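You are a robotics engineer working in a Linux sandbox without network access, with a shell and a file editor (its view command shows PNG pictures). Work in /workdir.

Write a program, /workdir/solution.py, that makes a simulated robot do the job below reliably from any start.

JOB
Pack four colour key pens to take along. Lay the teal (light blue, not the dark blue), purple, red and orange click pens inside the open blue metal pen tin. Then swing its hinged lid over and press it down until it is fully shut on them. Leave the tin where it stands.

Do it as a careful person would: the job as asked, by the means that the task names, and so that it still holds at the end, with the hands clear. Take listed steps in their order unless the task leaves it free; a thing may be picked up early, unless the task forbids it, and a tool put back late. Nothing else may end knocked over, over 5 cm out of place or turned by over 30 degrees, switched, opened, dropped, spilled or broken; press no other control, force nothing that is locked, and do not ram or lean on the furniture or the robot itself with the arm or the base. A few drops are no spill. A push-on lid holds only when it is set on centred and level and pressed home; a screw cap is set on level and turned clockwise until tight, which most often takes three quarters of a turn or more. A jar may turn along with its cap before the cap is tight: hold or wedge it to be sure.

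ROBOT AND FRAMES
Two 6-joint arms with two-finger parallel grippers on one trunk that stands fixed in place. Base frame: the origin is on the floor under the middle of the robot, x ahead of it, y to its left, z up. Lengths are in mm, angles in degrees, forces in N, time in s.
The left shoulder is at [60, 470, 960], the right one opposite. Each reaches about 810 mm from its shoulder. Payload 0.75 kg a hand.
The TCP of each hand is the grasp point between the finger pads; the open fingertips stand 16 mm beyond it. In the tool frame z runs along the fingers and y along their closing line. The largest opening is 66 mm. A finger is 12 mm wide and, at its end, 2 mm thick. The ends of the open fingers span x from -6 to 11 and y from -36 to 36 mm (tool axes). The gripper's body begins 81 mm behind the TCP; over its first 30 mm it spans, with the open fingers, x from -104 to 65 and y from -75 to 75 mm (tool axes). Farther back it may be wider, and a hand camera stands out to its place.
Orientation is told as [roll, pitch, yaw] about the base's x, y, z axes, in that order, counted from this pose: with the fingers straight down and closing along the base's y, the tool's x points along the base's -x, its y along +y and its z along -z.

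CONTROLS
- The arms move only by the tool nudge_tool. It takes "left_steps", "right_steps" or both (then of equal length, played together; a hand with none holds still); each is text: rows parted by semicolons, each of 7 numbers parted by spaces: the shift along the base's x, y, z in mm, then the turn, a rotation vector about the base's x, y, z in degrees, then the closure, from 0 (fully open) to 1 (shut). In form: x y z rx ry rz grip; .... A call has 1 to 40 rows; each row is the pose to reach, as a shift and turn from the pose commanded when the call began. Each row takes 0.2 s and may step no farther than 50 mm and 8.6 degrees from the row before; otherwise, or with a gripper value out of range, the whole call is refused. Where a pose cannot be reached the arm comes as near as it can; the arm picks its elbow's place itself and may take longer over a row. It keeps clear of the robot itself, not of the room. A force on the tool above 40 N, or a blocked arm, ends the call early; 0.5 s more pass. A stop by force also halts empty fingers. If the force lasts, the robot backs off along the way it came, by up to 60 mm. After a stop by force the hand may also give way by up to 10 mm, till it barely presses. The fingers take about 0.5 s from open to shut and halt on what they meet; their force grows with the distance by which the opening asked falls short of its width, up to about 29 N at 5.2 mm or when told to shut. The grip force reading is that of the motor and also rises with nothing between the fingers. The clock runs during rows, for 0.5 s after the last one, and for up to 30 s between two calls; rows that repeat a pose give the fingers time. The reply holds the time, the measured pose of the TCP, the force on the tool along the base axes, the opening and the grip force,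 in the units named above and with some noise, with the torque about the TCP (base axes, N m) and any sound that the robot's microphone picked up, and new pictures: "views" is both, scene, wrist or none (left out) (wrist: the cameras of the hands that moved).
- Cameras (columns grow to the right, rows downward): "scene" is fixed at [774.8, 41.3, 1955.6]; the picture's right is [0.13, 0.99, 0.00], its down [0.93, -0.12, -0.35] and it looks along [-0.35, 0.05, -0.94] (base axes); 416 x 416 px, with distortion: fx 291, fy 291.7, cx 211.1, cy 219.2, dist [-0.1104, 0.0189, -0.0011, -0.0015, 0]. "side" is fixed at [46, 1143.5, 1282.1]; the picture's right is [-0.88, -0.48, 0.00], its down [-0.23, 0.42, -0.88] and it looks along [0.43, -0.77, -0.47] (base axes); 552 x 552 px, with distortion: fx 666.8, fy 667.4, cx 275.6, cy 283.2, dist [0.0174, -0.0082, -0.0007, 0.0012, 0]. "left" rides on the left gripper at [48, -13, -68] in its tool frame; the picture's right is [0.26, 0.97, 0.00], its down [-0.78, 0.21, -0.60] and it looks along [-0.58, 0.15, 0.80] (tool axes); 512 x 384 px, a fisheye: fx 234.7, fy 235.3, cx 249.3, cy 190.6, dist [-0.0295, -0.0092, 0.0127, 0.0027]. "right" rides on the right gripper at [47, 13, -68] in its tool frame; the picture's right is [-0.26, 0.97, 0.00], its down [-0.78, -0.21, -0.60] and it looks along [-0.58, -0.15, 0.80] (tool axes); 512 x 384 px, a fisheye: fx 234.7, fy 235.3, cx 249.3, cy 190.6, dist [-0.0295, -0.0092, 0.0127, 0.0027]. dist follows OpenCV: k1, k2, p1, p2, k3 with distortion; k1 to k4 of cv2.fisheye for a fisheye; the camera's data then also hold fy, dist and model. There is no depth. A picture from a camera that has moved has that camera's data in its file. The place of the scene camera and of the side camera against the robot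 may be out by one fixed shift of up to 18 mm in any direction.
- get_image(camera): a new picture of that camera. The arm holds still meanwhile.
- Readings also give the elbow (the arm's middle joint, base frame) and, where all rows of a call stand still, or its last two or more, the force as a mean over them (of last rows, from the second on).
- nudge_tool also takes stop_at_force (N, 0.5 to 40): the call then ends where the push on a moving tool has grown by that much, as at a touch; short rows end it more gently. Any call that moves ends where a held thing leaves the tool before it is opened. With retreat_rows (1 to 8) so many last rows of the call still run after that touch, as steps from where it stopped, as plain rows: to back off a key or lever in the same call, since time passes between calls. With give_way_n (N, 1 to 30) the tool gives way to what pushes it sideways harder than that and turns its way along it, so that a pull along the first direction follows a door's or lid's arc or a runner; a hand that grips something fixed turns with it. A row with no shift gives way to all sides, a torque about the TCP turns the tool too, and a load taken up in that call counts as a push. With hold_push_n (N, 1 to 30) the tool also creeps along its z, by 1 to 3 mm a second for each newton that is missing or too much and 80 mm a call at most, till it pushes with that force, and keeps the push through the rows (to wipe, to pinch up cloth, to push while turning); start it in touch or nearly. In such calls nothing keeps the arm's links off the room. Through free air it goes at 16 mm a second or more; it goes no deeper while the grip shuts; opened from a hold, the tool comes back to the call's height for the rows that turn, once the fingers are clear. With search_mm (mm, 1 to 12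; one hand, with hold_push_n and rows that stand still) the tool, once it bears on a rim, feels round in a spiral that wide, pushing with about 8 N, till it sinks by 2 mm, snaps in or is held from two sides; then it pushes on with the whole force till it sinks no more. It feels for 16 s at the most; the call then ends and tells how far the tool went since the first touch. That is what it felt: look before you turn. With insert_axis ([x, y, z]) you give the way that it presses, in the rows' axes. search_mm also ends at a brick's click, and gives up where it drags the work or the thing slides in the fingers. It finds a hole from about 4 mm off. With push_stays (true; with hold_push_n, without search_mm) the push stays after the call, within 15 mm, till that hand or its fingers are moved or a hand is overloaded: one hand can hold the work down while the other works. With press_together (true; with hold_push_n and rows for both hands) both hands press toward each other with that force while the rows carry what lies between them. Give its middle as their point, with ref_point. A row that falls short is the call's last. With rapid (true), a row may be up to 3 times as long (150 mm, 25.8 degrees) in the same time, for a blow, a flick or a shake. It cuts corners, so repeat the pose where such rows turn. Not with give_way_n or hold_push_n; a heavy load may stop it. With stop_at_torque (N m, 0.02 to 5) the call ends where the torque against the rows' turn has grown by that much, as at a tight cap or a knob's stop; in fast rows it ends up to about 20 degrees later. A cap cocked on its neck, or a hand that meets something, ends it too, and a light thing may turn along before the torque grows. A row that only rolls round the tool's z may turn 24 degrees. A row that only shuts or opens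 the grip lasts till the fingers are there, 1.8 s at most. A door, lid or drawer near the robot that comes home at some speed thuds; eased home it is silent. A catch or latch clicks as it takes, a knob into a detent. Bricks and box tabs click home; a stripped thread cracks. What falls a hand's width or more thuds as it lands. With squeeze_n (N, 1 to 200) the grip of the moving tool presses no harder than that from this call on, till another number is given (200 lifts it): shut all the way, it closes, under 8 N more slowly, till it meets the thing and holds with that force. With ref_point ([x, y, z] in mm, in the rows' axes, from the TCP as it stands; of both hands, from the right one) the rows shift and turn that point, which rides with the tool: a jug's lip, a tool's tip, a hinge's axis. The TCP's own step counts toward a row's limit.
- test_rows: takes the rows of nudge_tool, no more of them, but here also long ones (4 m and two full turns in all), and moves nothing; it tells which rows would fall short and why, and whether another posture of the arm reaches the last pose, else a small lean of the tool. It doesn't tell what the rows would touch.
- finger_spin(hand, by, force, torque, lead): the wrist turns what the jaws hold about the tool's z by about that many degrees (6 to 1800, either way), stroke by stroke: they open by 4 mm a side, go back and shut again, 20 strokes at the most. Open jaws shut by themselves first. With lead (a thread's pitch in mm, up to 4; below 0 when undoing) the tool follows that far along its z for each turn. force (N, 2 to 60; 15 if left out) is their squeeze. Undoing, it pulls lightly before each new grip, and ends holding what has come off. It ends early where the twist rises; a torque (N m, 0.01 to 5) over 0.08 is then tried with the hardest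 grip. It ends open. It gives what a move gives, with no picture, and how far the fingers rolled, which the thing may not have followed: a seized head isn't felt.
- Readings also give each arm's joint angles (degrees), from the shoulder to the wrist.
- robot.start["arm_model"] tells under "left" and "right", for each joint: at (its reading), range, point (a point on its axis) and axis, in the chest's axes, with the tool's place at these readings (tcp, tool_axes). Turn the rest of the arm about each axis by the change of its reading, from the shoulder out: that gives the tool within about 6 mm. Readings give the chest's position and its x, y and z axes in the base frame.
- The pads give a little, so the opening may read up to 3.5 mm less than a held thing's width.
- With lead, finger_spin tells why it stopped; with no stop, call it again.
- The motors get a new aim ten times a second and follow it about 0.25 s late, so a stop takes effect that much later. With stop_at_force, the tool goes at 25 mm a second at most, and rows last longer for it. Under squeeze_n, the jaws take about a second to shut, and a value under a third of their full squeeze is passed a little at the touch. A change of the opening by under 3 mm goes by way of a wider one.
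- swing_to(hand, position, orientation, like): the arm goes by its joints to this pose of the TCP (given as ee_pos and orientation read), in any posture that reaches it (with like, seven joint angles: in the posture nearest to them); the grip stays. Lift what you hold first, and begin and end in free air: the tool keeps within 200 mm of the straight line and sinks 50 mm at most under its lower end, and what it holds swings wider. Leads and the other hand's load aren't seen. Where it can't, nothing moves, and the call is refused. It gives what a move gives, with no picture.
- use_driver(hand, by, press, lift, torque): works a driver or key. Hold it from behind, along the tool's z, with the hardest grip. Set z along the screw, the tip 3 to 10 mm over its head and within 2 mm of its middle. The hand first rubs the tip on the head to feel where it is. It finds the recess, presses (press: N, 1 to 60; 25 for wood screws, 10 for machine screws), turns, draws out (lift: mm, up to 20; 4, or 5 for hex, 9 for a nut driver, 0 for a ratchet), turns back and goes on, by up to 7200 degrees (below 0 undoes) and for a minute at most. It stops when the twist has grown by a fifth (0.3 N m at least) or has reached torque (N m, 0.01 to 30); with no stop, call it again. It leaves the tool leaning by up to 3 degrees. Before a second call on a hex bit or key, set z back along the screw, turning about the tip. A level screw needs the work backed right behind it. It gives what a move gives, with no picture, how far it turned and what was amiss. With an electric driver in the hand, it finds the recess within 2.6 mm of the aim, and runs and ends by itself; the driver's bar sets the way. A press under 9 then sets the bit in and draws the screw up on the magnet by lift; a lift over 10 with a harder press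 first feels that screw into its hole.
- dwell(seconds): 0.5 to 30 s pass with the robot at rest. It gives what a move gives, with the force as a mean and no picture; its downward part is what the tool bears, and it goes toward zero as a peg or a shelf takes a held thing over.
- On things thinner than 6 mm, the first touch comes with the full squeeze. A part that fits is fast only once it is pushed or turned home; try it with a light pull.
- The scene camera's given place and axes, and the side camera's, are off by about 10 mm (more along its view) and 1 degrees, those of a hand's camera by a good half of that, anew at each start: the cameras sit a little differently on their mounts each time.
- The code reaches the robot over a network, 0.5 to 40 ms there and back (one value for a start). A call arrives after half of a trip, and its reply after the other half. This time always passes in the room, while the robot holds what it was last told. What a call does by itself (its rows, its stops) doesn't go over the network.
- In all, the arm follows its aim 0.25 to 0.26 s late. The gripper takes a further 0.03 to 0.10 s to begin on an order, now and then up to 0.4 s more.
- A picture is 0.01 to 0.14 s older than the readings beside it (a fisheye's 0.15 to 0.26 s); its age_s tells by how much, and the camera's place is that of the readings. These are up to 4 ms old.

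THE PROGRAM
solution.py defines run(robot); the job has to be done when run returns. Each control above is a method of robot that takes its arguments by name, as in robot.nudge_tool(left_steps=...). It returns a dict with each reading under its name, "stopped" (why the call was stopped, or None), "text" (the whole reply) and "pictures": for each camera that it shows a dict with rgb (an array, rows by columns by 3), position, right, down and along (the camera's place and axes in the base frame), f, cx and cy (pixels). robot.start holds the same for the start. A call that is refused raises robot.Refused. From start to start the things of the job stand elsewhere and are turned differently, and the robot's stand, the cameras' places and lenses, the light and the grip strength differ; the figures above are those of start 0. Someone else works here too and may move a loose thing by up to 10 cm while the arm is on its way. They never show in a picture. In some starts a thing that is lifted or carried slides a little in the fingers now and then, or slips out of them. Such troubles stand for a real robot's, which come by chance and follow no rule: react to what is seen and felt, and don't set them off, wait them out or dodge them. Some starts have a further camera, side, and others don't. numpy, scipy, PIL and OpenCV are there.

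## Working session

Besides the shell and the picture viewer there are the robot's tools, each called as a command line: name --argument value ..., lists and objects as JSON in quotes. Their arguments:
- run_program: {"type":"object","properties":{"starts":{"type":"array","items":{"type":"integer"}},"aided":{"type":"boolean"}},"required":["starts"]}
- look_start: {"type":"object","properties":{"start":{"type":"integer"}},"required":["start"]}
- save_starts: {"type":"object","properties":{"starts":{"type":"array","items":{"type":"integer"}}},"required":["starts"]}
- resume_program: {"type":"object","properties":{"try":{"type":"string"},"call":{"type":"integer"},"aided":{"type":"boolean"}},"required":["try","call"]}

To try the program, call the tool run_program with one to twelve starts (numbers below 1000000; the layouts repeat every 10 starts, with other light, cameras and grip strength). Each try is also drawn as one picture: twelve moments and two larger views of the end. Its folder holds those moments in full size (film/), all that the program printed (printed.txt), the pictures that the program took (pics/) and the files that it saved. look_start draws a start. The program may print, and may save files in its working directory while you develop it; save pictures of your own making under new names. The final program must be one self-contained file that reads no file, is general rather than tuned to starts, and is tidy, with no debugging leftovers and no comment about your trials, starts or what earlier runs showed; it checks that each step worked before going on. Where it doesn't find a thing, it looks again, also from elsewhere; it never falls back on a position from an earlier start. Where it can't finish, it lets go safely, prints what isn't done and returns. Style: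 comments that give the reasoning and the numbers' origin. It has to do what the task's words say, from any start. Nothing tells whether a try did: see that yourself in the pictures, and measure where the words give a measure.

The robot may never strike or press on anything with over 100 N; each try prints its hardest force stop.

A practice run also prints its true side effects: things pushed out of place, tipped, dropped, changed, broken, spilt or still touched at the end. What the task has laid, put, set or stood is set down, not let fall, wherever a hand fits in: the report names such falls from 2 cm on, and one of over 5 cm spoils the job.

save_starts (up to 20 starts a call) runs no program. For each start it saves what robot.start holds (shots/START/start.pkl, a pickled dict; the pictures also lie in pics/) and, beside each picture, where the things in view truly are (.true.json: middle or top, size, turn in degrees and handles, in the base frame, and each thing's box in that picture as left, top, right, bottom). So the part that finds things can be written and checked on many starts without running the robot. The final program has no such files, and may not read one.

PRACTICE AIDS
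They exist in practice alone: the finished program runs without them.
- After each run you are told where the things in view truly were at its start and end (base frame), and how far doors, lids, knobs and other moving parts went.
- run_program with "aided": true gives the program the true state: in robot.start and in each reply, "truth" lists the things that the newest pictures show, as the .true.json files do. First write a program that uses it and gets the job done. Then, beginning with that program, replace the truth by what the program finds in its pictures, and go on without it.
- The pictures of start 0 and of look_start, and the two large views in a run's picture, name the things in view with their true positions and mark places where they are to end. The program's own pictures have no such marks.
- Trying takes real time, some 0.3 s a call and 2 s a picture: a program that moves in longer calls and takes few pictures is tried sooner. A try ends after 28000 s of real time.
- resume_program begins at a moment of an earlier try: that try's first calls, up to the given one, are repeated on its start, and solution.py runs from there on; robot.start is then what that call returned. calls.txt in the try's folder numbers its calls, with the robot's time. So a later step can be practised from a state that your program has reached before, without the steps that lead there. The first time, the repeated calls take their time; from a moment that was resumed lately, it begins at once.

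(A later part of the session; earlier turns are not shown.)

run_program --starts '[21,22,24,26,27,28]' --aided true

```text
start 21: the program ran to its end; ended at 266 s after 155 calls; force stops 0; side effects: none; picture: runs/009_start21/film.png
truly, at the start (base frame, mm): teal click pen middle [695.0, -461.0, 765.0], turned -62.0 degrees; pen tin top [506.0, -575.0, 764.0], turned 144.0 degrees; purple click pen middle [439.0, -823.0, 765.0], turned -167.0 degrees; orange click pen middle [362.0, -612.0, 765.0], turned 2.0 degrees; red click pen middle [578.0, -400.0, 765.0], turned 67.0 degrees; pen tin lid middle [472.0, -620.0, 821.0], turned to 115.0 degrees (shut 0.0, open 115.0); orange pen clip middle [317.0, -613.0, 772.0], turned to -0.0 degrees (shut 0.0, open 9.0); orange pen button middle [298.0, -613.0, 765.0], slid to -0.0 (shut 0.0, open 8.0); red pen clip middle [561.0, -441.0, 772.0], turned to -0.0 degrees (shut 0.0, open 9.0)
truly, at the end (base frame, mm): teal click pen middle [539.0, -546.0, 769.0], turned -38.0 degrees; pen tin top [522.0, -563.0, 764.0], turned 143.0 degrees; purple click pen middle [499.0, -580.0, 769.0], turned 145.0 degrees; orange click pen middle [519.0, -565.0, 769.0], turned -37.0 degrees; red click pen middle [514.0, -576.0, 769.0], turned -35.0 degrees; pen tin lid middle [523.0, -562.0, 786.0], turned to -0.0 degrees (shut 0.0, open 115.0); pen tin middle [522.0, -563.0, 772.0], turned 143.0 degrees; orange pen clip middle [479.0, -543.0, 773.0], turned to -0.0 degrees (shut 0.0, open 9.0); teal pen clip middle [508.0, -513.0, 766.0], turned to -0.0 degrees (shut 0.0, open 9.0); red pen clip middle [481.0, -545.0, 768.0], turned to -0.0 degrees (shut 0.0, open 9.0); orange pen button middle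 [468.0, -526.0, 769.0], slid to -0.0 (shut 0.0, open 8.0); purple pen clip middle [532.0, -611.0, 766.0], turned to -0.0 degrees (shut 0.0, open 9.0); lime green pen button middle [580.0, -680.0, 765.0], slid to -0.0 (shut 0.0, open 8.0); blue pen button middle [594.0, -693.0, 765.0], slid to 3.5 (shut 0.0, open 8.0); blue pen clip middle [579.0, -701.0, 769.0], turned to -0.0 degrees (shut 0.0, open 9.0); lime green pen clip middle [576.0, -700.0, 765.0], turned to -0.0 degrees (shut 0.0, open 9.0)
truly, parts that move: pen tin lid turns from 0 (shut) to 115 (open) degrees: 115 at the start, -0 to 115 on the way, -0 at the end; orange pen clip turns from 0 (shut) to 9 (open) degrees: -0 at the start, -0 to -0 on the way, -0 at the end; orange pen button slides from 0 (shut) to 8 (open) mm: -0 at the start, -0 to -0 on the way, -0 at the end; red pen clip turns from 0 (shut) to 9 (open) degrees: -0 at the start, -0 to -0 on the way, -0 at the end; blue pen clip turns from 0 (shut) to 9 (open) degrees: -0 at the start, -0 to -0 on the way, -0 at the end; lime green pen clip turns from 0 (shut) to 9 (open) degrees: -0 at the start, -0 to -0 on the way, -0 at the end; purple pen clip turns from 0 (shut) to 9 (open) degrees: -0 at the start, -0 to -0 on the way, -0 at the end; green pen clip turns from 0 (shut) to 9 (open) degrees: -0 at the start, -0 to -0 on the way, -0 at the end
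 689.2 -469.7  765. ] q 0.99 [3, 0, -14, 12, 0.0] cost 1.3
[32]   near [ 1.7 -0.7  0. ] -0.9 q 0.89
[35]   shut 9.0 [ 1.9 -2.6  0.2]
[36]   lifted 9.0 [-5.6 -2.2 -5.   0.   1.1  0. ]
[40]   tin [ 0.6 -0.4  0.   0.4] 0.94
[46]   lane -11 6 (-11, 17) room 11.5 down 5 [-1.2  0.4  1. ]
[47]   lane -11 6 (-11, 17) room 11.5 down 0 [-1.1  0.8  0.4]
[49]   out [-2.5 -0.3  0.2]
[53]   tin [-0.2  0.2  0.2  0. ] 0.97
[53]     teal [ 73.9 -11.9 -71.1 -11.6] q 0.98
[56] purple [ 431.5 -828.9  765. ] q 0.98 [3, 180, 0, 0, 0.0] cost 0.0
[61]   near [ 1.5  0.1 -0. ] -0.3 q 0.96
[64]   shut 8.8 [-0.6 -1.3 -1. ]
[65]   lifted 8.7 [ 2.6 -3.2  2.3 -0.2 -0.5  0.5]
[69]   tin [ 0.2 -0.2  0.2  0. ] 0.95
[75]   lane 4 9 (-14, 18) room 11.5 down 5 [-3.1 -2.6  2.6]
[76]   lane 4 9 (-14, 18) room 11.5 down 0 [-2.1 -2.3  0.1]
[78]   out [-0.4 -3.5  2. ]
[82]   tin [2.6 2.  0.  0. ] 0.97
[82]     teal [ 73.9 -19.9 -71.1 -20.4] q 0.98
[82]     purple [-68.4  18.8  76.6  19.2] q 0.99
[85] red [ 572.4 -411.4  765. ] q 0.99 [3, 0, 0, 0, 0.0] cost 0.0
[90]   near [ 0.9  2.2 -0. ] -0.3 q 0.97
[93]   shut 8.8 [ 1.  -0.1 -0.3]
[94]   lifted 8.8 [-0.1 -0.8  0.8  0.1  0.4 -0. ]
[98]   tin [0. 0. 0. 0.] 0.95
[104]   lane -4 9 (-14, 18) room 11.5 down 5 [ 0.7  0.2 -0. ]
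[105]   lane -4 9 (-14, 18) room 11.5 down 0 [ 0.7  0.2 -0.7]
[107]   out [-0.7 -1.7 -0.2]
[111]   tin [2.  2.2 0.  0. ] 0.97
[111]     teal [ 74.3 -22.1 -70.7 -22.4] q 0.99
[111]     purple [-67.9  19.6  77.1  19.5] q 0.98
[111]     red [ 76.   -2.6 -69.   -0.3] q 1.00
[114] orange [ 351.  -616.8  765. ] q 0.98 [-7, 0, -7, 0, 0.3] cost 0.5
[119]   near [2.3 1.1 0. ] -1.0 q 0.77
[122]   shut 9.1 [ 1.3 -2.  -1.3]
[123]   lifted 9.1 [ 0.2 -0.6 -2.4  0.3  0.7 -0.1]
[127]   tin [0.1 0.2 0.2 0. ] 0.95
[133]   lane -12 3 (-13, 18) room 6.2 down 5 [-1.2 -0.9  0.1]
[134]   lane -12 3 (-13, 18) room 6.2 down 0 [-1.7 -1.2 -2.4]
[136]   out [-3.2 -0.7 -1.2]
[140]   tin [ 4.6  7.  -1.   0.1] 0.97
[140]     teal [ 73.  -24.5 -72.  -23.6] q 0.98
[140]     purple [-68.9  24.3  76.   29.7] q 0.99
[140]     red [ 74.5  16.6 -70.3   8.7] q 1.00
[140]     orange [ 77.   -1.  -67.9   2.4] q 1.00
[144]   lid 115 [-2.7 -0.6 -0.6]
[145]   lid 100 [-5.5 -1.1  5.7]
[146]   lid 85 [-3.8 -1.2  3.7]
[147]   lid 70 [-4.4 -2.4  4.5]
[148]   lid 55 [-3.6 -2.1  4.7]
[149]   lid 40 [-5.4 -3.1  3.6]
[150]   lid 25 [-6.  -3.1  3.6]
   [sound] 152 heard: click
[152]   press 4 [ 0.6  0.3 -0.7] True
[153]   press 8 [ 2.6  1.5 -0.8] True
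real 403 s cpu 34 s calls 156

start 22: the program ran to its end; ended at 271 s after 155 calls; force stops 0; side effects: none; picture: runs/009_start22/film.png
truly, at the start (base frame, mm): teal click pen middle [598.0, -463.0, 765.0], turned 113.0 degrees; pen tin top [422.0, -527.0, 764.0], turned 22.0 degrees; purple click pen middle [343.0, -862.0, 765.0], turned 19.0 degrees; orange click pen middle [340.0, -710.0, 765.0], turned -47.0 degrees; red click pen middle [718.0, -377.0, 765.0], turned -174.0 degrees; pen tin lid middle [401.0, -475.0, 821.0], turned to 115.0 degrees (shut 0.0, open 115.0); pen tin middle [422.0, -527.0, 772.0], turned 22.0 degrees; orange pen clip middle [309.0, -678.0, 772.0], turned to -0.0 degrees (shut 0.0, open 9.0); teal pen clip middle [615.0, -504.0, 772.0], turned to -0.0 degrees (shut 0.0, open 9.0)
truly, at the end (base frame, mm): teal click pen middle [442.0, -566.0, 769.0], turned -156.0 degrees; pen tin top [435.0, -540.0, 764.0], turned 22.0 degrees; purple click pen middle [441.0, -553.0, 769.0], turned 22.0 degrees; orange click pen middle [431.0, -526.0, 769.0], turned 22.0 degrees; red click pen middle [417.0, -518.0, 769.0], turned -159.0 degrees; pen tin lid middle [435.0, -541.0, 786.0], turned to -0.0 degrees (shut 0.0, open 115.0); pen tin middle [435.0, -540.0, 772.0], turned 22.0 degrees; teal pen clip middle [485.0, -554.0, 768.0], turned to -0.0 degrees (shut 0.0, open 9.0); teal pen button middle [500.0, -540.0, 769.0], slid to -0.0 (shut 0.0, open 8.0); red pen clip middle [457.0, -496.0, 772.0], turned to -0.0 degrees (shut 0.0, open 9.0); orange pen clip middle [387.0, -537.0, 766.0], turned to -0.0 degrees (shut 0.0, open 9.0); red pen button middle [477.0, -495.0, 769.0], slid to -0.0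 (shut 0.0, open 8.0); lime green pen button middle [580.0, -680.0, 765.0], slid to -0.0 (shut 0.0, open 8.0); blue pen clip middle [579.0, -701.0, 769.0], turned to -0.0 degrees (shut 0.0, open 9.0); lime green click pen middle [545.0, -733.0, 765.0], turned -124.0 degrees; blue click pen middle [557.0, -741.0, 765.0], turned -127.0 degrees
truly, parts that move: pen tin lid turns from 0 (shut) to 115 (open) degrees: 115 at the start, -0 to 115 on the way, -0 at the end; orange pen clip turns from 0 (shut) to 9 (open) degrees: -0 at the start, -0 to -0 on the way, -0 at the end; teal pen clip turns from 0 (shut) to 9 (open) degrees: -0 at the start, -0 to -0 on the way, -0 at the end; teal pen button slides from 0 (shut) to 8 (open) mm: -0 at the start, -0 to -0 on the way, -0 at the end; lime green pen button slides from 0 (shut) to 8 (open) mm: -0 at the start, -0 to -0 on the way, -0 at the end; blue pen clip turns from 0 (shut) to 9 (open) degrees: -0 at the start, -0 to -0 on the way, -0 at the end; green pen clip turns from 0 (shut) to 9 (open) degrees: -0 at the start, -0 to -0 on the way, -0 at the end; red pen clip turns from 0 (shut) to 9 (open) degrees: -0 at the start, -0 to -0 on the way, -0 at the end
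02.5 -456.3  765. ] q 0.80 [3, 180, 0, 0, 0.0] cost 0.0
[32]   near [ 0.  -0.7  0. ] 0.9 q 0.94
[35]   shut 9.0 [ 0.7  1.7 -1.2]
[36]   lifted 8.9 [ 2.6  1.2  2.9 -0.1 -0.3 -0.2]
[40]   tin [ 0.4 -0.6  0.7  0. ] 0.98
[46]   lane -14 3 (-14, 18) room 11.5 down 5 [-0.1  0.3  0.2]
[47]   lane -14 3 (-14, 18) room 11.5 down 0 [0.2 0.5 0.4]
[49]   out [ 0.8 -1.8 -1.8]
[53]   tin [ 0.9 -3.1 -0.2  1.3] 0.98
[53]     teal [ 72.2 -23.5 -72.8 -23.5] q 0.98
[56] purple [ 350.  -856.3  765. ] q 0.99 [3, 0, 0, 0, 0.0] cost 0.0
[61]   near [2.  1.4 0. ] -0.4 q 0.99
[64]   shut 8.8 [-0.2 -0.1  0.1]
[65]   lifted 8.8 [-0.4 -0.2 -1.2  0.5  0.3  0.2]
[69]   tin [0.2 0.  0.1 0. ] 0.98
[75]   lane -7 6 (-14, 18) room 11.5 down 5 [-0.2  0.5 -0.2]
[76]   lane -7 6 (-14, 18) room 11.5 down 0 [ 0.1  0.8 -0.3]
[78]   out [ 2.1 -0.2 -1. ]
[82]   tin [ 0.6 -2.9 -1.   0.9] 0.98
[82]     teal [ 72.2 -24.  -72.6 -32.1] q 0.98
[82]     purple [-74.2  -8.   70.7  -5.5] q 1.00
[85] red [ 726.6 -364.   765. ] q 0.98 [33, 180, -21, 0, 0.0] cost 1.6
[90]   near [-0.4  0.4  0. ] 0.6 q 0.99
[93]   shut 9.0 [ 1.2  1.6 -1. ]
[94]   lifted 9.0 [ 0.3  0.1  2.8 -0.2  0.2 -0.1]
[98]   tin [0.  0.  0.2 0. ] 0.98
[104]   lane 9 21 (-10, 16) room 11.5 down 5 [ 2.  -2.   1.2]
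[105]   lane 9 21 (-10, 16) room 11.5 down 0 [ 2.2 -2.5  1.3]
[107]   out [ 0.7 -2.  -1.7]
[111]   tin [ 2.  -3.  -0.4  0.9] 0.98
[111]     teal [ 72.6 -23.6 -72.2 -31.6] q 0.98
[111]     purple [-73.5 -17.2  71.4 -11.4] q 0.99
[111]     red [ 68.7  19.6 -76.3  17.5] q 0.99
[114] orange [ 344.7 -701.8  765. ] q 0.98 [3, 0, 0, 0, 0.0] cost 0.0
[119]   near [ 0.8 -1.5 -0. ] 0.1 q 0.98
[122]   shut 8.9 [ 0.   0.1 -0. ]
[123]   lifted 8.9 [ 1.3 -0.1 -1.4  0.2  0.2 -0.1]
[127]   tin [0.2 0.2 0.  0. ] 0.98
[133]   lane 2 6 (-14, 18) room 11.5 down 5 [-0.4 -0.4 -0.1]
[134]   lane 2 6 (-14, 18) room 11.5 down 0 [-0.3 -0.2 -1.4]
[136]   out [ 1.1 -1.3 -1.5]
[140]   tin [ 1.6 -4.   0.   0.9] 0.98
[140]     teal [ 72.5 -24.3 -72.3 -31.2] q 0.98
[140]     purple [-73.8 -17.2  71.2 -13.5] q 0.99
[140]     red [ 68.1  25.  -76.9  27.1] q 0.99
[140]     orange [-74.4   8.3  70.6   8.1] q 0.99
[144]   lid 115 [ 2.3 -1.7 -2. ]
[145]   lid 100 [ 5.5 -1.8  4.8]
[146]   lid 85 [ 4.3 -1.3  4.1]
[147]   lid 70 [ 4.1 -2.   4.6]
[148]   lid 55 [ 4.1 -1.8  5.2]
[149]   lid 40 [ 4.7 -3.7  4.4]
[150]   lid 25 [ 4.3 -3.9  5.1]
   [sound] 152 heard: click
[152]   press 4 [-0.5  0.9 -0.7] True
[153]   press 8 [-1.8  2.  -1.1] True
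real 448 s cpu 35 s calls 156

start 24: the program ran to its end; ended at 272 s after 156 calls; force stops 0; side effects: none; picture: runs/009_start24/film.png
truly, at the start (base frame, mm): teal click pen middle [699.0, -452.0, 765.0], turned -117.0 degrees; pen tin top [421.0, -562.0, 764.0], turned 126.0 degrees; purple click pen middle [415.0, -861.0, 765.0], turned -172.0 degrees; orange click pen middle [236.0, -674.0, 765.0], turned 20.0 degrees; red click pen middle [614.0, -584.0, 765.0], turned 19.0 degrees; pen tin lid middle [375.0, -595.0, 821.0], turned to 115.0 degrees (shut 0.0, open 115.0); pen tin middle [421.0, -562.0, 772.0], turned 126.0 degrees; orange pen clip middle [194.0, -689.0, 772.0], turned to -0.0 degrees (shut 0.0, open 9.0); orange pen button middle [176.0, -696.0, 765.0], slid to -0.0 (shut 0.0, open 8.0); red pen clip middle [571.0, -598.0, 772.0], turned to -0.0 degrees (shut 0.0, open 9.0)
truly, at the end (base frame, mm): teal click pen middle [451.0, -545.0, 769.0], turned -51.0 degrees; pen tin top [430.0, -560.0, 764.0], turned 127.0 degrees; purple click pen middle [405.0, -575.0, 769.0], turned 129.0 degrees; orange click pen middle [430.0, -563.0, 769.0], turned -53.0 degrees; red click pen middle [418.0, -571.0, 769.0], turned -54.0 degrees; pen tin lid middle [431.0, -560.0, 786.0], turned to -0.0 degrees (shut 0.0, open 115.0); pen tin middle [430.0, -560.0, 772.0], turned 127.0 degrees; teal pen clip middle [428.0, -506.0, 766.0], turned to -0.0 degrees (shut 0.0, open 9.0); purple pen clip middle [430.0, -613.0, 775.0], turned to -0.0 degrees (shut 0.0, open 9.0); teal pen button middle [411.0, -495.0, 769.0], slid to -0.0 (shut 0.0, open 8.0); red pen clip middle [386.0, -539.0, 769.0], turned to -0.0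 degrees (shut 0.0, open 9.0); lime green pen button middle [580.0, -680.0, 765.0], slid to -0.0 (shut 0.0, open 8.0); lime green pen clip middle [576.0, -700.0, 765.0], turned to -0.0 degrees (shut 0.0, open 9.0); blue pen clip middle [579.0, -701.0, 769.0], turned to -0.0 degrees (shut 0.0, open 9.0); lime green click pen middle [545.0, -733.0, 765.0], turned -124.0 degrees; blue click pen middle [557.0, -741.0, 765.0], turned -127.0 degrees
truly, parts that move: pen tin lid turns from 0 (shut) to 115 (open) degrees: 115 at the start, -0 to 115 on the way, -0 at the end; orange pen clip turns from 0 (shut) to 9 (open) degrees: -0 at the start, -0 to -0 on the way, -0 at the end; orange pen button slides from 0 (shut) to 8 (open) mm: -0 at the start, -0 to -0 on the way, -0 at the end; red pen clip turns from 0 (shut) to 9 (open) degrees: -0 at the start, -0 to -0 on the way, -0 at the end; blue pen clip turns from 0 (shut) to 9 (open) degrees: -0 at the start, -0 to -0 on the way, -0 at the end; green pen clip turns from 0 (shut) to 9 (open) degrees: -0 at the start, -0 to -0 on the way, -0 at the end; purple pen clip turns from 0 (shut) to 9 (open) degrees: -0 at the start, -0 to -0 on the way, -0 at the end; tabbed bible pages turns from 0 (shut) to 180 (open) degrees: -0 at the start, -0 to -0 on the way, -0 at the end
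-442.9  765. ] q 0.96 [3, 0, 14, 12, 0.0] cost 1.3
[33]   near [-0.4 -2.2  0. ] -0.2 q 0.97
[36]   shut 8.9 [ 0.5 -0.3 -1.2]
[37]   lifted 8.9 [-2.4  3.3  1.6 -0.   0.1 -0.1]
[41]   tin [0.2 0.  0.6 0. ] 0.97
[47]   lane -10 6 (-10, 17) room 11.5 down 5 [-1.4 -0.7 -0.8]
[48]   lane -10 6 (-10, 17) room 11.5 down 0 [-0.6 -0.3 -0.2]
[50]   out [-0.9  0.1 -0.6]
[54]   tin [-0.2  0.2  0.   0. ] 0.99
[54]     teal [ 74.7 -11.3 -70.2  -5.6] q 0.98
[57] purple [ 415.1 -857.4  765. ] q 1.00 [3, 180, 0, 0, 0.0] cost 0.0
[62]   near [ 0.9  0.2 -0. ] -0.1 q 1.00
[65]   shut 8.9 [-0.8 -1.9 -1.5]
[66]   lifted 8.9 [ 1.9 -1.9  2.9 -0.  -0.2 -0.3]
[70]   tin [ 0.2 -0.6  0.   0. ] 0.98
[76]   lane 8 15 (-14, 18) room 11.5 down 5 [ 1.3  0.7 -0.1]
[77]   lane 8 15 (-14, 18) room 11.5 down 0 [ 1.2 -0.   0.3]
[79]   out [ 0.2 -2.3  0.6]
[83]   tin [ 3.9  2.   1.2 -1. ] 0.98
[83]     teal [ 74.3 -17.5 -70.6 -11.5] q 0.98
[83]     purple [-73.8  13.8  71.1  18.8] q 0.79
[86] red [ 605.5 -580.5  765. ] q 0.99 [3, 0, 0, 0, 0.0] cost 0.0
[91]   near [ 1.3  0.3 -0. ] -0.3 q 0.98
[94]   shut 8.8 [ 3.9 -0.6 -1.6]
[95]   lifted 8.8 [-2.1 -1.3  2.5  0.3  0.2 -0.2]
[99]   tin [-0.2 -0.2 -0.2 -0.4] 0.97
[105]   lane 1 6 (-14, 18) room 11.3 down 5 [-0.3 -0.9  0.4]
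[106]   lane 1 6 (-14, 18) room 11.3 down 0 [ 0.1 -0.7 -1.2]
[108]   out [-1.1 -1.8 -0.2]
[112]   tin [0.  0.2 0.  0. ] 0.98
[112]     teal [ 73.5 -18.7 -71.4 -20.6] q 0.99
[112]     purple [-74.7  25.3  70.2  30.4] q 0.99
[112]     red [ 72.4   3.9 -72.6   5.5] q 1.00
[115] orange [ 228.4 -673.   765. ] q 0.99 [3, 0, 0, 0, 0.0] cost 0.0
[120]   near [-0.1  0.8  0. ] -0.5 q 0.69
[123]   shut 8.7 [-0.1  0.1 -1.7]
[124]   lifted 8.7 [-0.1 -0.3 -0.8  0.6  0.6  0.1]
[128]   tin [ 0.9 -0.4  0.   0. ] 0.98
[134]   lane -7 6 (-14, 18) room 7.7 down 5 [-1.4 -1.2 -0. ]
[135]   lane -7 6 (-14, 18) room 7.7 down 0 [-0.1 -0.2 -0.6]
[137]   out [-0.5 -1.9 -2.1]
[141]   tin [ 0.   0.6 -0.2  0. ] 0.98
[141]     teal [ 74.8 -26.3 -70.2 -27.7] q 0.98
[141]     purple [-74.2  25.5  70.7  30.3] q 0.98
[141]     red [ 73.4  13.5 -71.5  17.6] q 1.00
[141]     orange [ 72.3  -6.7 -72.7  -2.8] q 0.95
[145]   lid 115 [-1.4 -0.8 -1.1]
[146]   lid 100 [-4.6 -1.7  4. ]
[147]   lid 85 [-3.  -2.6  2.9]
[148]   lid 70 [-3.6 -1.8  3.9]
[149]   lid 55 [-3.4 -2.5  4.6]
[150]   lid 40 [-4.2 -3.5  3.7]
[151]   lid 25 [-4.3 -2.8  4.4]
   [sound] 153 heard: click
[153]   press 4 [-0.8 -0.1  0.2] True
[154]   press 8 [0.8 1.  0.2] True
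real 443 s cpu 35 s calls 157

start 26: the program ran to its end; ended at 280 s after 160 calls; force stops 0; side effects: none; picture: runs/009_start26/film.png
truly, at the start (base frame, mm): teal click pen middle [732.0, -457.0, 765.0], turned -39.0 degrees; pen tin top [510.0, -540.0, 764.0], turned 172.0 degrees; purple click pen middle [368.0, -779.0, 765.0], turned 153.0 degrees; orange click pen middle [374.0, -647.0, 765.0], turned -90.0 degrees; red click pen middle [635.0, -331.0, 765.0], turned 149.0 degrees; pen tin lid middle [502.0, -595.0, 821.0], turned to 115.0 degrees (shut 0.0, open 115.0); pen tin middle [510.0, -540.0, 772.0], turned 172.0 degrees; orange pen clip middle [374.0, -603.0, 772.0], turned to -0.0 degrees (shut 0.0, open 9.0); red pen clip middle [674.0, -354.0, 772.0], turned to -0.0 degrees (shut 0.0, open 9.0); red pen button middle [690.0, -364.0, 765.0], slid to -0.0 (shut 0.0, open 8.0); teal pen clip middle [697.0, -429.0, 772.0], turned to -0.0 degrees (shut 0.0, open 9.0); lime green pen button middle [651.0, -610.0, 765.0], slid to -0.0 (shut 0.0, open 8.0); lime green click pen middle [616.0, -663.0, 765.0], turned -124.0 degrees; blue pen clip middle [650.0, -631.0, 769.0], turned to -0.0 degrees (shut 0.0, open 9.0); blue pen button middle [664.0, -622.0, 765.0], slid to 3.5 (shut 0.0, open 8.0); blue click pen middle [628.0, -670.0, 765.0], turned -127.0 degrees
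truly, at the end (base frame, mm): teal click pen middle [510.0, -507.0, 769.0], turned 172.0 degrees; pen tin top [512.0, -536.0, 764.0], turned 172.0 degrees; purple click pen middle [508.0, -549.0, 769.0], turned 175.0 degrees; orange click pen middle [508.0, -532.0, 769.0], turned 172.0 degrees; red click pen middle [504.0, -561.0, 769.0], turned 173.0 degrees; pen tin lid middle [512.0, -535.0, 786.0], turned to -0.0 degrees (shut 0.0, open 115.0); pen tin middle [512.0, -536.0, 772.0], turned 172.0 degrees; orange pen clip middle [551.0, -545.0, 771.0], turned to -0.0 degrees (shut 0.0, open 9.0); teal pen clip middle [554.0, -519.0, 766.0], turned to -0.0 degrees (shut 0.0, open 9.0); purple pen clip middle [553.0, -546.0, 766.0], turned to -0.0 degrees (shut 0.0, open 9.0); red pen clip middle [549.0, -560.0, 766.0], turned to -0.0 degrees (shut 0.0, open 9.0); purple pen button middle [572.0, -555.0, 769.0], slid to -0.0 (shut 0.0, open 8.0); red pen button middle [568.0, -569.0, 769.0], slid to -0.0 (shut 0.0, open 8.0); lime green pen button middle [651.0, -610.0, 765.0], slid to -0.0 (shut 0.0, open 8.0); lime green pen clip middle [646.0, -630.0, 765.0], turned to -0.0 degrees (shut 0.0, open 9.0); blue pen clip middle [650.0, -631.0, 769.0], turned to -0.0 degrees (shut 0.0, open 9.0)
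truly, parts that move: pen tin lid turns from 0 (shut) to 115 (open) degrees: 115 at the start, -0 to 115 on the way, -0 at the end; orange pen clip turns from 0 (shut) to 9 (open) degrees: -0 at the start, -0 to -0 on the way, -0 at the end; red pen clip turns from 0 (shut) to 9 (open) degrees: -0 at the start, -0 to -0 on the way, -0 at the end; red pen button slides from 0 (shut) to 8 (open) mm: -0 at the start, -0 to -0 on the way, -0 at the end; teal pen clip turns from 0 (shut) to 9 (open) degrees: -0 at the start, -0 to -0 on the way, -0 at the end; lime green pen button slides from 0 (shut) to 8 (open) mm: -0 at the start, -0 to -0 on the way, -0 at the end; blue pen clip turns from 0 (shut) to 9 (open) degrees: -0 at the start, -0 to -0 on the way, -0 at the end; blue pen button slides from 0 (shut) to 8 (open) mm: 3.5 at the start, 3.5 to 3.5 on the way, 3.5 at the end
765. ] q 0.97 [-7, 180, 21, -16, 0.0] cost 2.6
[33]   near [-2.7  1.  -0. ] -0.2 q 0.97
[36]   shut 8.9 [-0.3 -0.4 -0.8]
[37]   lifted 8.9 [-1.5 -3.1  2.6  0.5  0.   0.2]
[42]   tin [ 0.2 -0.6  0.   0. ] 0.97
[48]   lane -7 9 (-7, 16) room 11.5 down 5 [-0.7 -1.3  0.7]
[49]   lane -7 9 (-7, 16) room 11.5 down 0 [-1.1 -1.5 -0.6]
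[51]   out [-2.2 -2.   3.5]
[55]   tin [-0.9  0.4  0.2 -0.4] 0.97
[55]     teal [-70.8  -6.8  74.2  -4.5] q 0.98
[58] purple [ 368.4 -785.1  765. ] q 0.99 [3, 180, 0, 0, 0.0] cost 0.0
[63]   near [ 0.8  0.3 -0. ] 0.8 q 1.00
[66]   shut 8.4 [ 1.6 -2.3 -0.9]
[67]   lifted 8.4 [-0.3 -1.9  0.2  0.3  0.  -0.3]
[71]   tin [-0.2  0.   0.   0. ] 0.97
[77]   lane 10 18 (-14, 18) room 11.5 down 5 [ 1.6  0.3 -0.7]
[78]   lane 10 18 (-14, 18) room 11.5 down 0 [ 2.4  0.4 -0.9]
[80]   out [-0.7  0.3  1.3]
[84]   tin [0.5 0.9 0.  0. ] 0.97
[84]     teal [-70.5  -5.3  72.  -32.2] q 0.99
[84]     purple [-73.9   9.   71.1   6.8] q 1.00
[87] red [ 641.  -341.7  765. ] q 0.99 [13, 180, -7, 0, 0.0] cost 0.2
[92]   near [0.2 0.4 0. ] 1.4 q 0.99
[95]   shut 8.7 [-0.1  1.2 -0.4]
[96]   lifted 8.7 [ 1.3  1.1  3.5  0.1 -0.4  0.1]
[100]   tin [-0.2 -0.2  0.   0.2] 0.97
[106]   lane 18 24 (-13, 18) room 6.1 down 5 [-0.3  0.3  0.7]
[107]   lane 18 24 (-13, 18) room 6.1 down 0 [ 0.1 -0.9 -2.5]
[110]   out [-2.3 -1.   1.2]
[114]   tin [ 1.6  2.  -1.   0. ] 0.97
[114]     teal [-70.2 -15.2  74.  -31. ] q 0.98
[114]     purple [-74.3   0.3  70.7   1. ] q 0.99
[114]     red [-71.3  16.7  73.7  16.5] q 0.99
[117] orange [ 372.8 -649.   765. ] q 0.99 [3, 180, 0, 0, 0.0] cost 0.1
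[123]   near [-0.7  2.1  0. ] 0.5 q 0.99
[126]   shut 8.5 [-0.4 -0.5 -0.5]
[127]   lifted 8.5 [ 0.1 -1.4 -0.8  0.5  0.4  0. ]
[132]   tin [-0.2  0.   0.2  0. ] 0.97
[138]   lane -9 6 (-14, 18) room 5.6 down 5 [ 1.5  0.  -0.7]
[139]   lane -9 6 (-14, 18) room 5.6 down 0 [ 1.2  0.7 -1.3]
[141]   out [-3.4  0.2  2.6]
[145]   tin [0.2 1.1 0.2 0. ] 0.97
[145]     teal [-70.7 -30.3  74.3 -28.8] q 0.99
[145]     purple [-74.1   9.9  70.7  17.5] q 1.00
[145]     red [-72.1  25.5  72.9  26.6] q 0.99
[145]     orange [-71.6  -6.7  73.4  -6.3] q 0.99
[149]   lid 115 [-0.3 -2.8 -1.4]
[150]   lid 100 [-0.5 -2.4 -1.4]
[151]   lid 85 [-0.6 -1.7 -1.9]
[152]   lid 70 [-0.2 -1.9 -1.8]
[153]   lid 55 [-0.6 -1.5  0.6]
[154]   lid 40 [-0.9 -2.8 -1.2]
[155]   lid 25 [ 0.  -2.2 -0.9]
   [sound] 157 heard: click
[157]   press 4 [-1.3 -0.3 -1. ] True
[158]   press 8 [-0.8 -0.2 -0.9] True
real 468 s cpu 32 s calls 161

start 27: the program ran to its end; ended at 311 s after 177 calls; force stops 1, the hardest at 40 N; side effects: none; picture: runs/009_start27/film.png
truly, at the start (base frame, mm): teal click pen middle [421.0, 811.0, 765.0], turned -177.0 degrees; pen tin top [496.0, 526.0, 764.0], turned 139.0 degrees; purple click pen middle [713.0, 579.0, 765.0], turned -16.0 degrees; orange click pen middle [673.0, 365.0, 765.0], turned -155.0 degrees; red click pen middle [278.0, 657.0, 765.0], turned -26.0 degrees; pen tin lid middle [460.0, 484.0, 821.0], turned to 115.0 degrees (shut 0.0, open 115.0); pen tin middle [496.0, 526.0, 772.0], turned 139.0 degrees; red pen clip middle [238.0, 676.0, 772.0], turned to -0.0 degrees (shut 0.0, open 9.0); red pen button middle [221.0, 685.0, 765.0], slid to -0.0 (shut 0.0, open 8.0); orange pen clip middle [713.0, 384.0, 772.0], turned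 to -0.0 degrees (shut 0.0, open 9.0)
truly, at the end (base frame, mm): teal click pen middle [524.0, 559.0, 769.0], turned 136.0 degrees; pen tin top [510.0, 536.0, 764.0], turned 139.0 degrees; purple click pen middle [496.0, 526.0, 769.0], turned 139.0 degrees; orange click pen middle [511.0, 536.0, 769.0], turned -41.0 degrees; red click pen middle [521.0, 545.0, 769.0], turned -42.0 degrees; pen tin lid middle [511.0, 537.0, 786.0], turned to -0.0 degrees (shut 0.0, open 115.0); red pen clip middle [492.0, 580.0, 772.0], turned to -0.0 degrees (shut 0.0, open 9.0); pen tin middle [510.0, 536.0, 772.0], turned 139.0 degrees; teal pen clip middle [561.0, 533.0, 766.0], turned to -0.0 degrees (shut 0.0, open 9.0); orange pen clip middle [483.0, 570.0, 766.0], turned to -0.0 degrees (shut 0.0, open 9.0); purple pen clip middle [535.0, 502.0, 766.0], turned to -0.0 degrees (shut 0.0, open 9.0); red pen button middle [473.0, 588.0, 769.0], slid to -0.0 (shut 0.0, open 8.0); orange pen button middle [464.0, 578.0, 769.0], slid to -0.0 (shut 0.0, open 8.0); lime green click pen middle [592.0, 686.0, 765.0], turned -34.0 degrees; blue click pen middle [599.0, 698.0, 765.0], turned -37.0 degrees; lime green pen clip middle [559.0, 717.0, 765.0], turned to -0.0 degrees (shut 0.0, open 9.0)
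truly, parts that move: pen tin lid turns from 0 (shut) to 115 (open) degrees: 115 at the start, -0 to 115 on the way, -0 at the end; red pen clip turns from 0 (shut) to 9 (open) degrees: -0 at the start, -0 to -0 on the way, -0 at the end; red pen button slides from 0 (shut) to 8 (open) mm: -0 at the start, -0 to -0 on the way, -0 at the end; orange pen clip turns from 0 (shut) to 9 (open) degrees: -0 at the start, -0 to -0 on the way, -0 at the end; purple pen clip turns from 0 (shut) to 9 (open) degrees: -0 at the start, -0 to -0 on the way, -0 at the end; blue pen clip turns from 0 (shut) to 9 (open) degrees: -0 at the start, -0 to -0 on the way, -0 at the end; teal pen clip turns from 0 (shut) to 9 (open) degrees: -0 at the start, -0 to -0 on the way, -0 at the end; green pen clip turns from 0 (shut) to 9 (open) degrees: -0 at the start, -0 to -0 on the way, -0 at the end
.6  0.9 -0. ] -0.7 q 0.88
[65]   shut 8.8 [-0.3 -1.5 -1. ]
[66]   lifted 8.8 [-0.6 -1.9  3.   0.1 -0.  -0.2]
[71]   tin [-0.4  0.   0.   0. ] 0.98
[77]   lane 4 18 (-7, 16) room 11.5 down 5 [ 0.5 -1.5  0.4]
[78]   lane 4 18 (-7, 16) room 11.5 down 0 [-0.  -1.5  0.8]
[80]   out [ 0.8 -0.1  1.4]
[84]   tin [0.  0.2 0.  0.4] 0.98
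[84]     teal [-71.1 -25.3  73.9 -28.6] q 0.93
[84]     purple [-71.8   6.2  73.1  10.5] q 1.00
[87] red [279.3 661.1 765. ] q 1.00 [3, 0, 0, 0, 0.0] cost 0.0
[92]   near [ 1.3 -0.5 -0. ] 0.3 q 1.00
   [stop] 95 stopped in row 1 (left hand): the force on the tool passed its limit at 40 N (the readings are from after the stop); the commanded pose is now the measured one
[95]   shut 20.1 [-1.1  0.5 -0. ]
[97]   lifted 30.4 [-2.2 -0.9 -0.6 -1.1  0.6 -0.6]
red pen: the fingers did not close on one pen
[101]   tin [0.  0.6 0.  0.9] 0.98
[101]     teal [-70.9 -25.8  74.  -28.5] q 0.94
[101]     purple [-71.5   6.3  73.4  10.3] q 1.00
[104] red [278.2 659.8 765. ] q 1.00 [3, 0, 0, 0, 0.0] cost 0.0
[109]   near [ 0.8 -0.5 -0. ] 0.4 q 0.98
[112]   shut 8.8 [-1.2 -0.  -0.8]
[113]   lifted 8.8 [ 2.3  0.3 -1.1 -0.3  0.6 -0.5]
[117]   tin [0.8 0.  0.4 0.8] 0.98
[123]   lane -11 3 (-14, 18) room 11.5 down 5 [-0.7 -0.9  0.2]
[124]   lane -11 3 (-14, 18) room 11.5 down 0 [-0.  -0.1 -0.7]
[126]   out [-1.5 -1.4  1. ]
[130]   tin [3.4 3.5 0.  0.5] 0.98
[130]     teal [-71.1 -24.6  73.7 -31.9] q 0.92
[130]     purple [-71.8  12.4  73.1  14.7] q 1.00
[130]     red [ 74.2  -9.3 -70.7  -4.7] q 0.99
[133] orange [683.3 373.2 765. ] q 0.94 [13, 0, 14, 4, 0.0] cost 0.7
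[139]   near [-2.5 -1.7 -0. ] 0.1 q 0.98
[142]   shut 8.8 [-0.1  1.5 -0.3]
[143]   lifted 8.7 [ 0.2  0.4  3.  -0.2  0.1 -0. ]
[148]   tin [-0.5 -0.2 -0.2 -0.8] 0.97
[154]   lane 3 15 (-10, 17) room 6.0 down 5 [ 0.4  0.7 -0.5]
[155]   lane 3 15 (-10, 17) room 6.0 down 0 [ 0.6  1.3 -2.9]
[158]   out [-0.6  0.1  1.5]
[162]   tin [6.2 5.8 0.2 0. ] 0.98
[162]     teal [-70.8 -20.5  73.9 -30.3] q 0.90
[162]     purple [-73.1  22.6  71.8  21.1] q 0.97
[162]     red [ 74.2 -14.4 -70.8 -11.5] q 0.99
[162]     orange [ 74.6   8.3 -70.3  12.4] q 0.79
[166]   lid 115 [-3.4 -2.6  3.3]
[167]   lid 100 [-2.2 -2.2  3.9]
[168]   lid 85 [-2.5 -1.7  3.5]
[169]   lid 70 [-2.7 -2.9  4.3]
[170]   lid 55 [-2.  -3.3  4.9]
[171]   lid 40 [-2.9 -5.2  5.6]
[172]   lid 25 [-3.7 -4.1  4.7]
   [sound] 174 heard: click
[174]   press 4 [ 0.7  0.5 -1. ] True
[175]   press 8 [ 1.7  1.9 -0.6] True
real 471 s cpu 34 s calls 178

start 28: the program ran to its end; ended at 274 s after 157 calls; force stops 0; side effects: none; picture: runs/009_start28/film.png
truly, at the start (base frame, mm): teal click pen middle [395.0, 751.0, 765.0], turned 126.0 degrees; pen tin top [462.0, 544.0, 764.0], turned -138.0 degrees; purple click pen middle [695.0, 463.0, 765.0], turned -30.0 degrees; orange click pen middle [680.0, 364.0, 765.0], turned 104.0 degrees; red click pen middle [289.0, 717.0, 765.0], turned 120.0 degrees; pen tin lid middle [499.0, 502.0, 821.0], turned to 115.0 degrees (shut 0.0, open 115.0); pen tin middle [462.0, 544.0, 772.0], turned -138.0 degrees; red pen button middle [321.0, 661.0, 765.0], slid to -0.0 (shut 0.0, open 8.0); red pen clip middle [311.0, 678.0, 772.0], turned to -0.0 degrees (shut 0.0, open 9.0); teal pen button middle [433.0, 700.0, 765.0], slid to -0.0 (shut 0.0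, open 8.0); teal pen clip middle [422.0, 715.0, 772.0], turned to -0.0 degrees (shut 0.0, open 9.0); purple pen button middle [640.0, 496.0, 765.0], slid to -0.0 (shut 0.0, open 8.0); purple pen clip middle [657.0, 486.0, 772.0], turned to -0.0 degrees (shut 0.0, open 9.0); lime green click pen middle [592.0, 686.0, 765.0], turned -34.0 degrees; lime green pen clip middle [559.0, 717.0, 765.0], turned to -0.0 degrees (shut 0.0, open 9.0); blue pen clip middle [560.0, 721.0, 769.0], turned to -0.0 degrees (shut 0.0, open 9.0)
truly, at the end (base frame, mm): teal click pen middle [461.0, 551.0, 769.0], turned 45.0 degrees; pen tin top [461.0, 546.0, 764.0], turned -138.0 degrees; purple click pen middle [480.0, 528.0, 769.0], turned 42.0 degrees; orange click pen middle [467.0, 533.0, 769.0], turned -138.0 degrees; red click pen middle [444.0, 566.0, 769.0], turned 45.0 degrees; pen tin lid middle [460.0, 547.0, 786.0], turned to -0.0 degrees (shut 0.0, open 115.0); pen tin middle [461.0, 546.0, 772.0], turned -138.0 degrees; red pen clip middle [408.0, 539.0, 766.0], turned to -0.0 degrees (shut 0.0, open 9.0); teal pen clip middle [434.0, 515.0, 766.0], turned to -0.0 degrees (shut 0.0, open 9.0); red pen button middle [399.0, 521.0, 769.0], slid to -0.0 (shut 0.0, open 8.0); teal pen button middle [416.0, 506.0, 769.0], slid to -0.0 (shut 0.0, open 8.0); orange pen clip middle [495.0, 568.0, 766.0], turned to -0.0 degrees (shut 0.0, open 9.0); purple pen clip middle [452.0, 493.0, 767.0], turned to -0.0 degrees (shut 0.0, open 9.0); orange pen button middle [514.0, 576.0, 769.0], slid to -0.0 (shut 0.0, open 8.0); purple pen button middle [433.0, 485.0, 769.0], slid to -0.0 (shut 0.0, open 8.0); lime green pen clip middle [559.0, 717.0, 765.0], turned to -0.0 degrees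 (shut 0.0, open 9.0)
truly, parts that move: pen tin lid turns from 0 (shut) to 115 (open) degrees: 115 at the start, -0 to 115 on the way, -0 at the end; red pen button slides from 0 (shut) to 8 (open) mm: -0 at the start, -0 to -0 on the way, -0 at the end; red pen clip turns from 0 (shut) to 9 (open) degrees: -0 at the start, -0 to -0 on the way, -0 at the end; teal pen button slides from 0 (shut) to 8 (open) mm: -0 at the start, -0 to -0 on the way, -0 at the end; teal pen clip turns from 0 (shut) to 9 (open) degrees: -0 at the start, -0 to -0 on the way, -0 at the end; purple pen button slides from 0 (shut) to 8 (open) mm: -0 at the start, -0 to -0 on the way, -0 at the end; purple pen clip turns from 0 (shut) to 9 (open) degrees: -0 at the start, -0 to -0 on the way, -0 at the end; lime green pen clip turns from 0 (shut) to 9 (open) degrees: -0 at the start, -0 to -0 on the way, -0 at the end
.3 765. ] q 0.98 [3, 0, 0, 0, 0.0] cost 0.0
[33]   near [-1.2  0.7  0. ] 0.2 q 0.96
[36]   shut 8.6 [ 0.4 -0.8 -2.2]
[37]   lifted 8.6 [ 1.2  0.3 -0.4 -0.2  0.1  0.2]
[41]   tin [-0.6  0.6  0.   0. ] 0.98
[47]   lane -14 3 (-14, 18) room 11.5 down 5 [-1.   1.1  1.2]
[48]   lane -14 3 (-14, 18) room 11.5 down 0 [-0.3  0.6  0. ]
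[50]   out [-2.3  1.3  0.1]
[54]   tin [ 0.   1.1  0.2 -0.9] 0.98
[54]     teal [ 74.4 -10.7 -70.6 -11.8] q 0.99
[57] purple [696.9 460.2 765. ] q 0.98 [-7, 0, -21, 0, 0.0] cost 1.0
[62]   near [ 1.2 -0.4  0. ] -0.8 q 0.96
[65]   shut 8.8 [-2.3 -0.7 -0.2]
[66]   lifted 8.8 [ 2.1  1.1  4.9 -0.  -0.7  0.3]
[70]   tin [-0.2 -0.2  0.2  0. ] 0.98
[76]   lane 5 18 (-10, 16) room 11.5 down 5 [ 1.3  1.1 -1.1]
[77]   lane 5 18 (-10, 16) room 11.5 down 0 [ 1.1  1.2 -0.6]
[79]   out [ 0.   3.7 -3. ]
[83]   tin [-2.6  2.9  1.  -1.2] 0.98
[83]     teal [ 73.4  -3.8 -71.6  -5.5] q 0.99
[83]     purple [ 73.6  10.9 -71.2  17.7] q 0.97
[86] red [294.3 712.3 765. ] q 0.99 [3, 0, 0, 0, 0.0] cost 0.0
[91]   near [-0.9  0.1 -0. ] 0.1 q 0.96
[94]   shut 8.8 [ 0.  -0.8 -2. ]
[95]   lifted 8.8 [ 0.4 -0.3 -3.5 -0.8  0.5 -0. ]
[99]   tin [0.  0.2 0.  0. ] 0.98
[105]   lane -14 3 (-14, 18) room 5.4 down 5 [-1.5 -0.4 -0.7]
[106]   lane -14 3 (-14, 18) room 5.4 down 0 [-0.2 -1.4 -5.3]
[109]   out [-2.1  0.6 -1.1]
[113]   tin [ 3.1 -3.1 -0.2 -0.9] 0.98
[113]     teal [ 72.5   2.5 -72.3  -5.9] q 0.99
[113]     purple [ 73.6  26.1 -71.4  27.4] q 1.00
[113]     red [ 74.1 -10.6 -70.8 -15.3] q 0.99
[116] orange [683.5 356.  765. ] q 0.98 [13, 180, -14, 12, 0.0] cost 1.4
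[121]   near [ 0.4 -1.   0. ] -0.2 q 0.95
[124]   shut 8.6 [ 0.6  1.2 -1.3]
[125]   lifted 8.6 [-2.3 -0.2 -1.2  0.2  0.2 -0.3]
[129]   tin [ 0.  -0.2  0.  -0.4] 0.98
[135]   lane 13 24 (-11, 17) room 9.7 down 5 [-0.5  0.7  0.7]
[136]   lane 13 24 (-11, 17) room 9.7 down 0 [-0.2  0.4  0.8]
[138]   out [ 0.6  0.4 -2.7]
[142]   tin [ 0.5  0.   0.  -0.8] 0.98
[142]     teal [ 72.5   0.1 -72.3  -6.7] q 0.99
[142]     purple [ 73.7  25.7 -71.3  27.6] q 1.00
[142]     red [ 74.7 -22.5 -70.1 -29.7] q 1.00
[142]     orange [-71.6  16.4  73.4  14.6] q 0.98
[146]   lid 115 [-0.8 -3.1 -4.1]
[147]   lid 100 [-0.3 -3.  -4.3]
[148]   lid 85 [ 0.  -1.8 -5.6]
[149]   lid 70 [ 0.5 -2.1 -6.4]
[150]   lid 55 [ 0.4 -1.9 -5.9]
[151]   lid 40 [-0.1 -1.1 -1.4]
[152]   lid 25 [-0.8 -2.1 -1.4]
   [sound] 154 heard: click
[154]   press 4 [-0.8  0.2  0.5] True
[155]   press 8 [-0.5  0.3  0.6] True
real 453 s cpu 34 s calls 158
```

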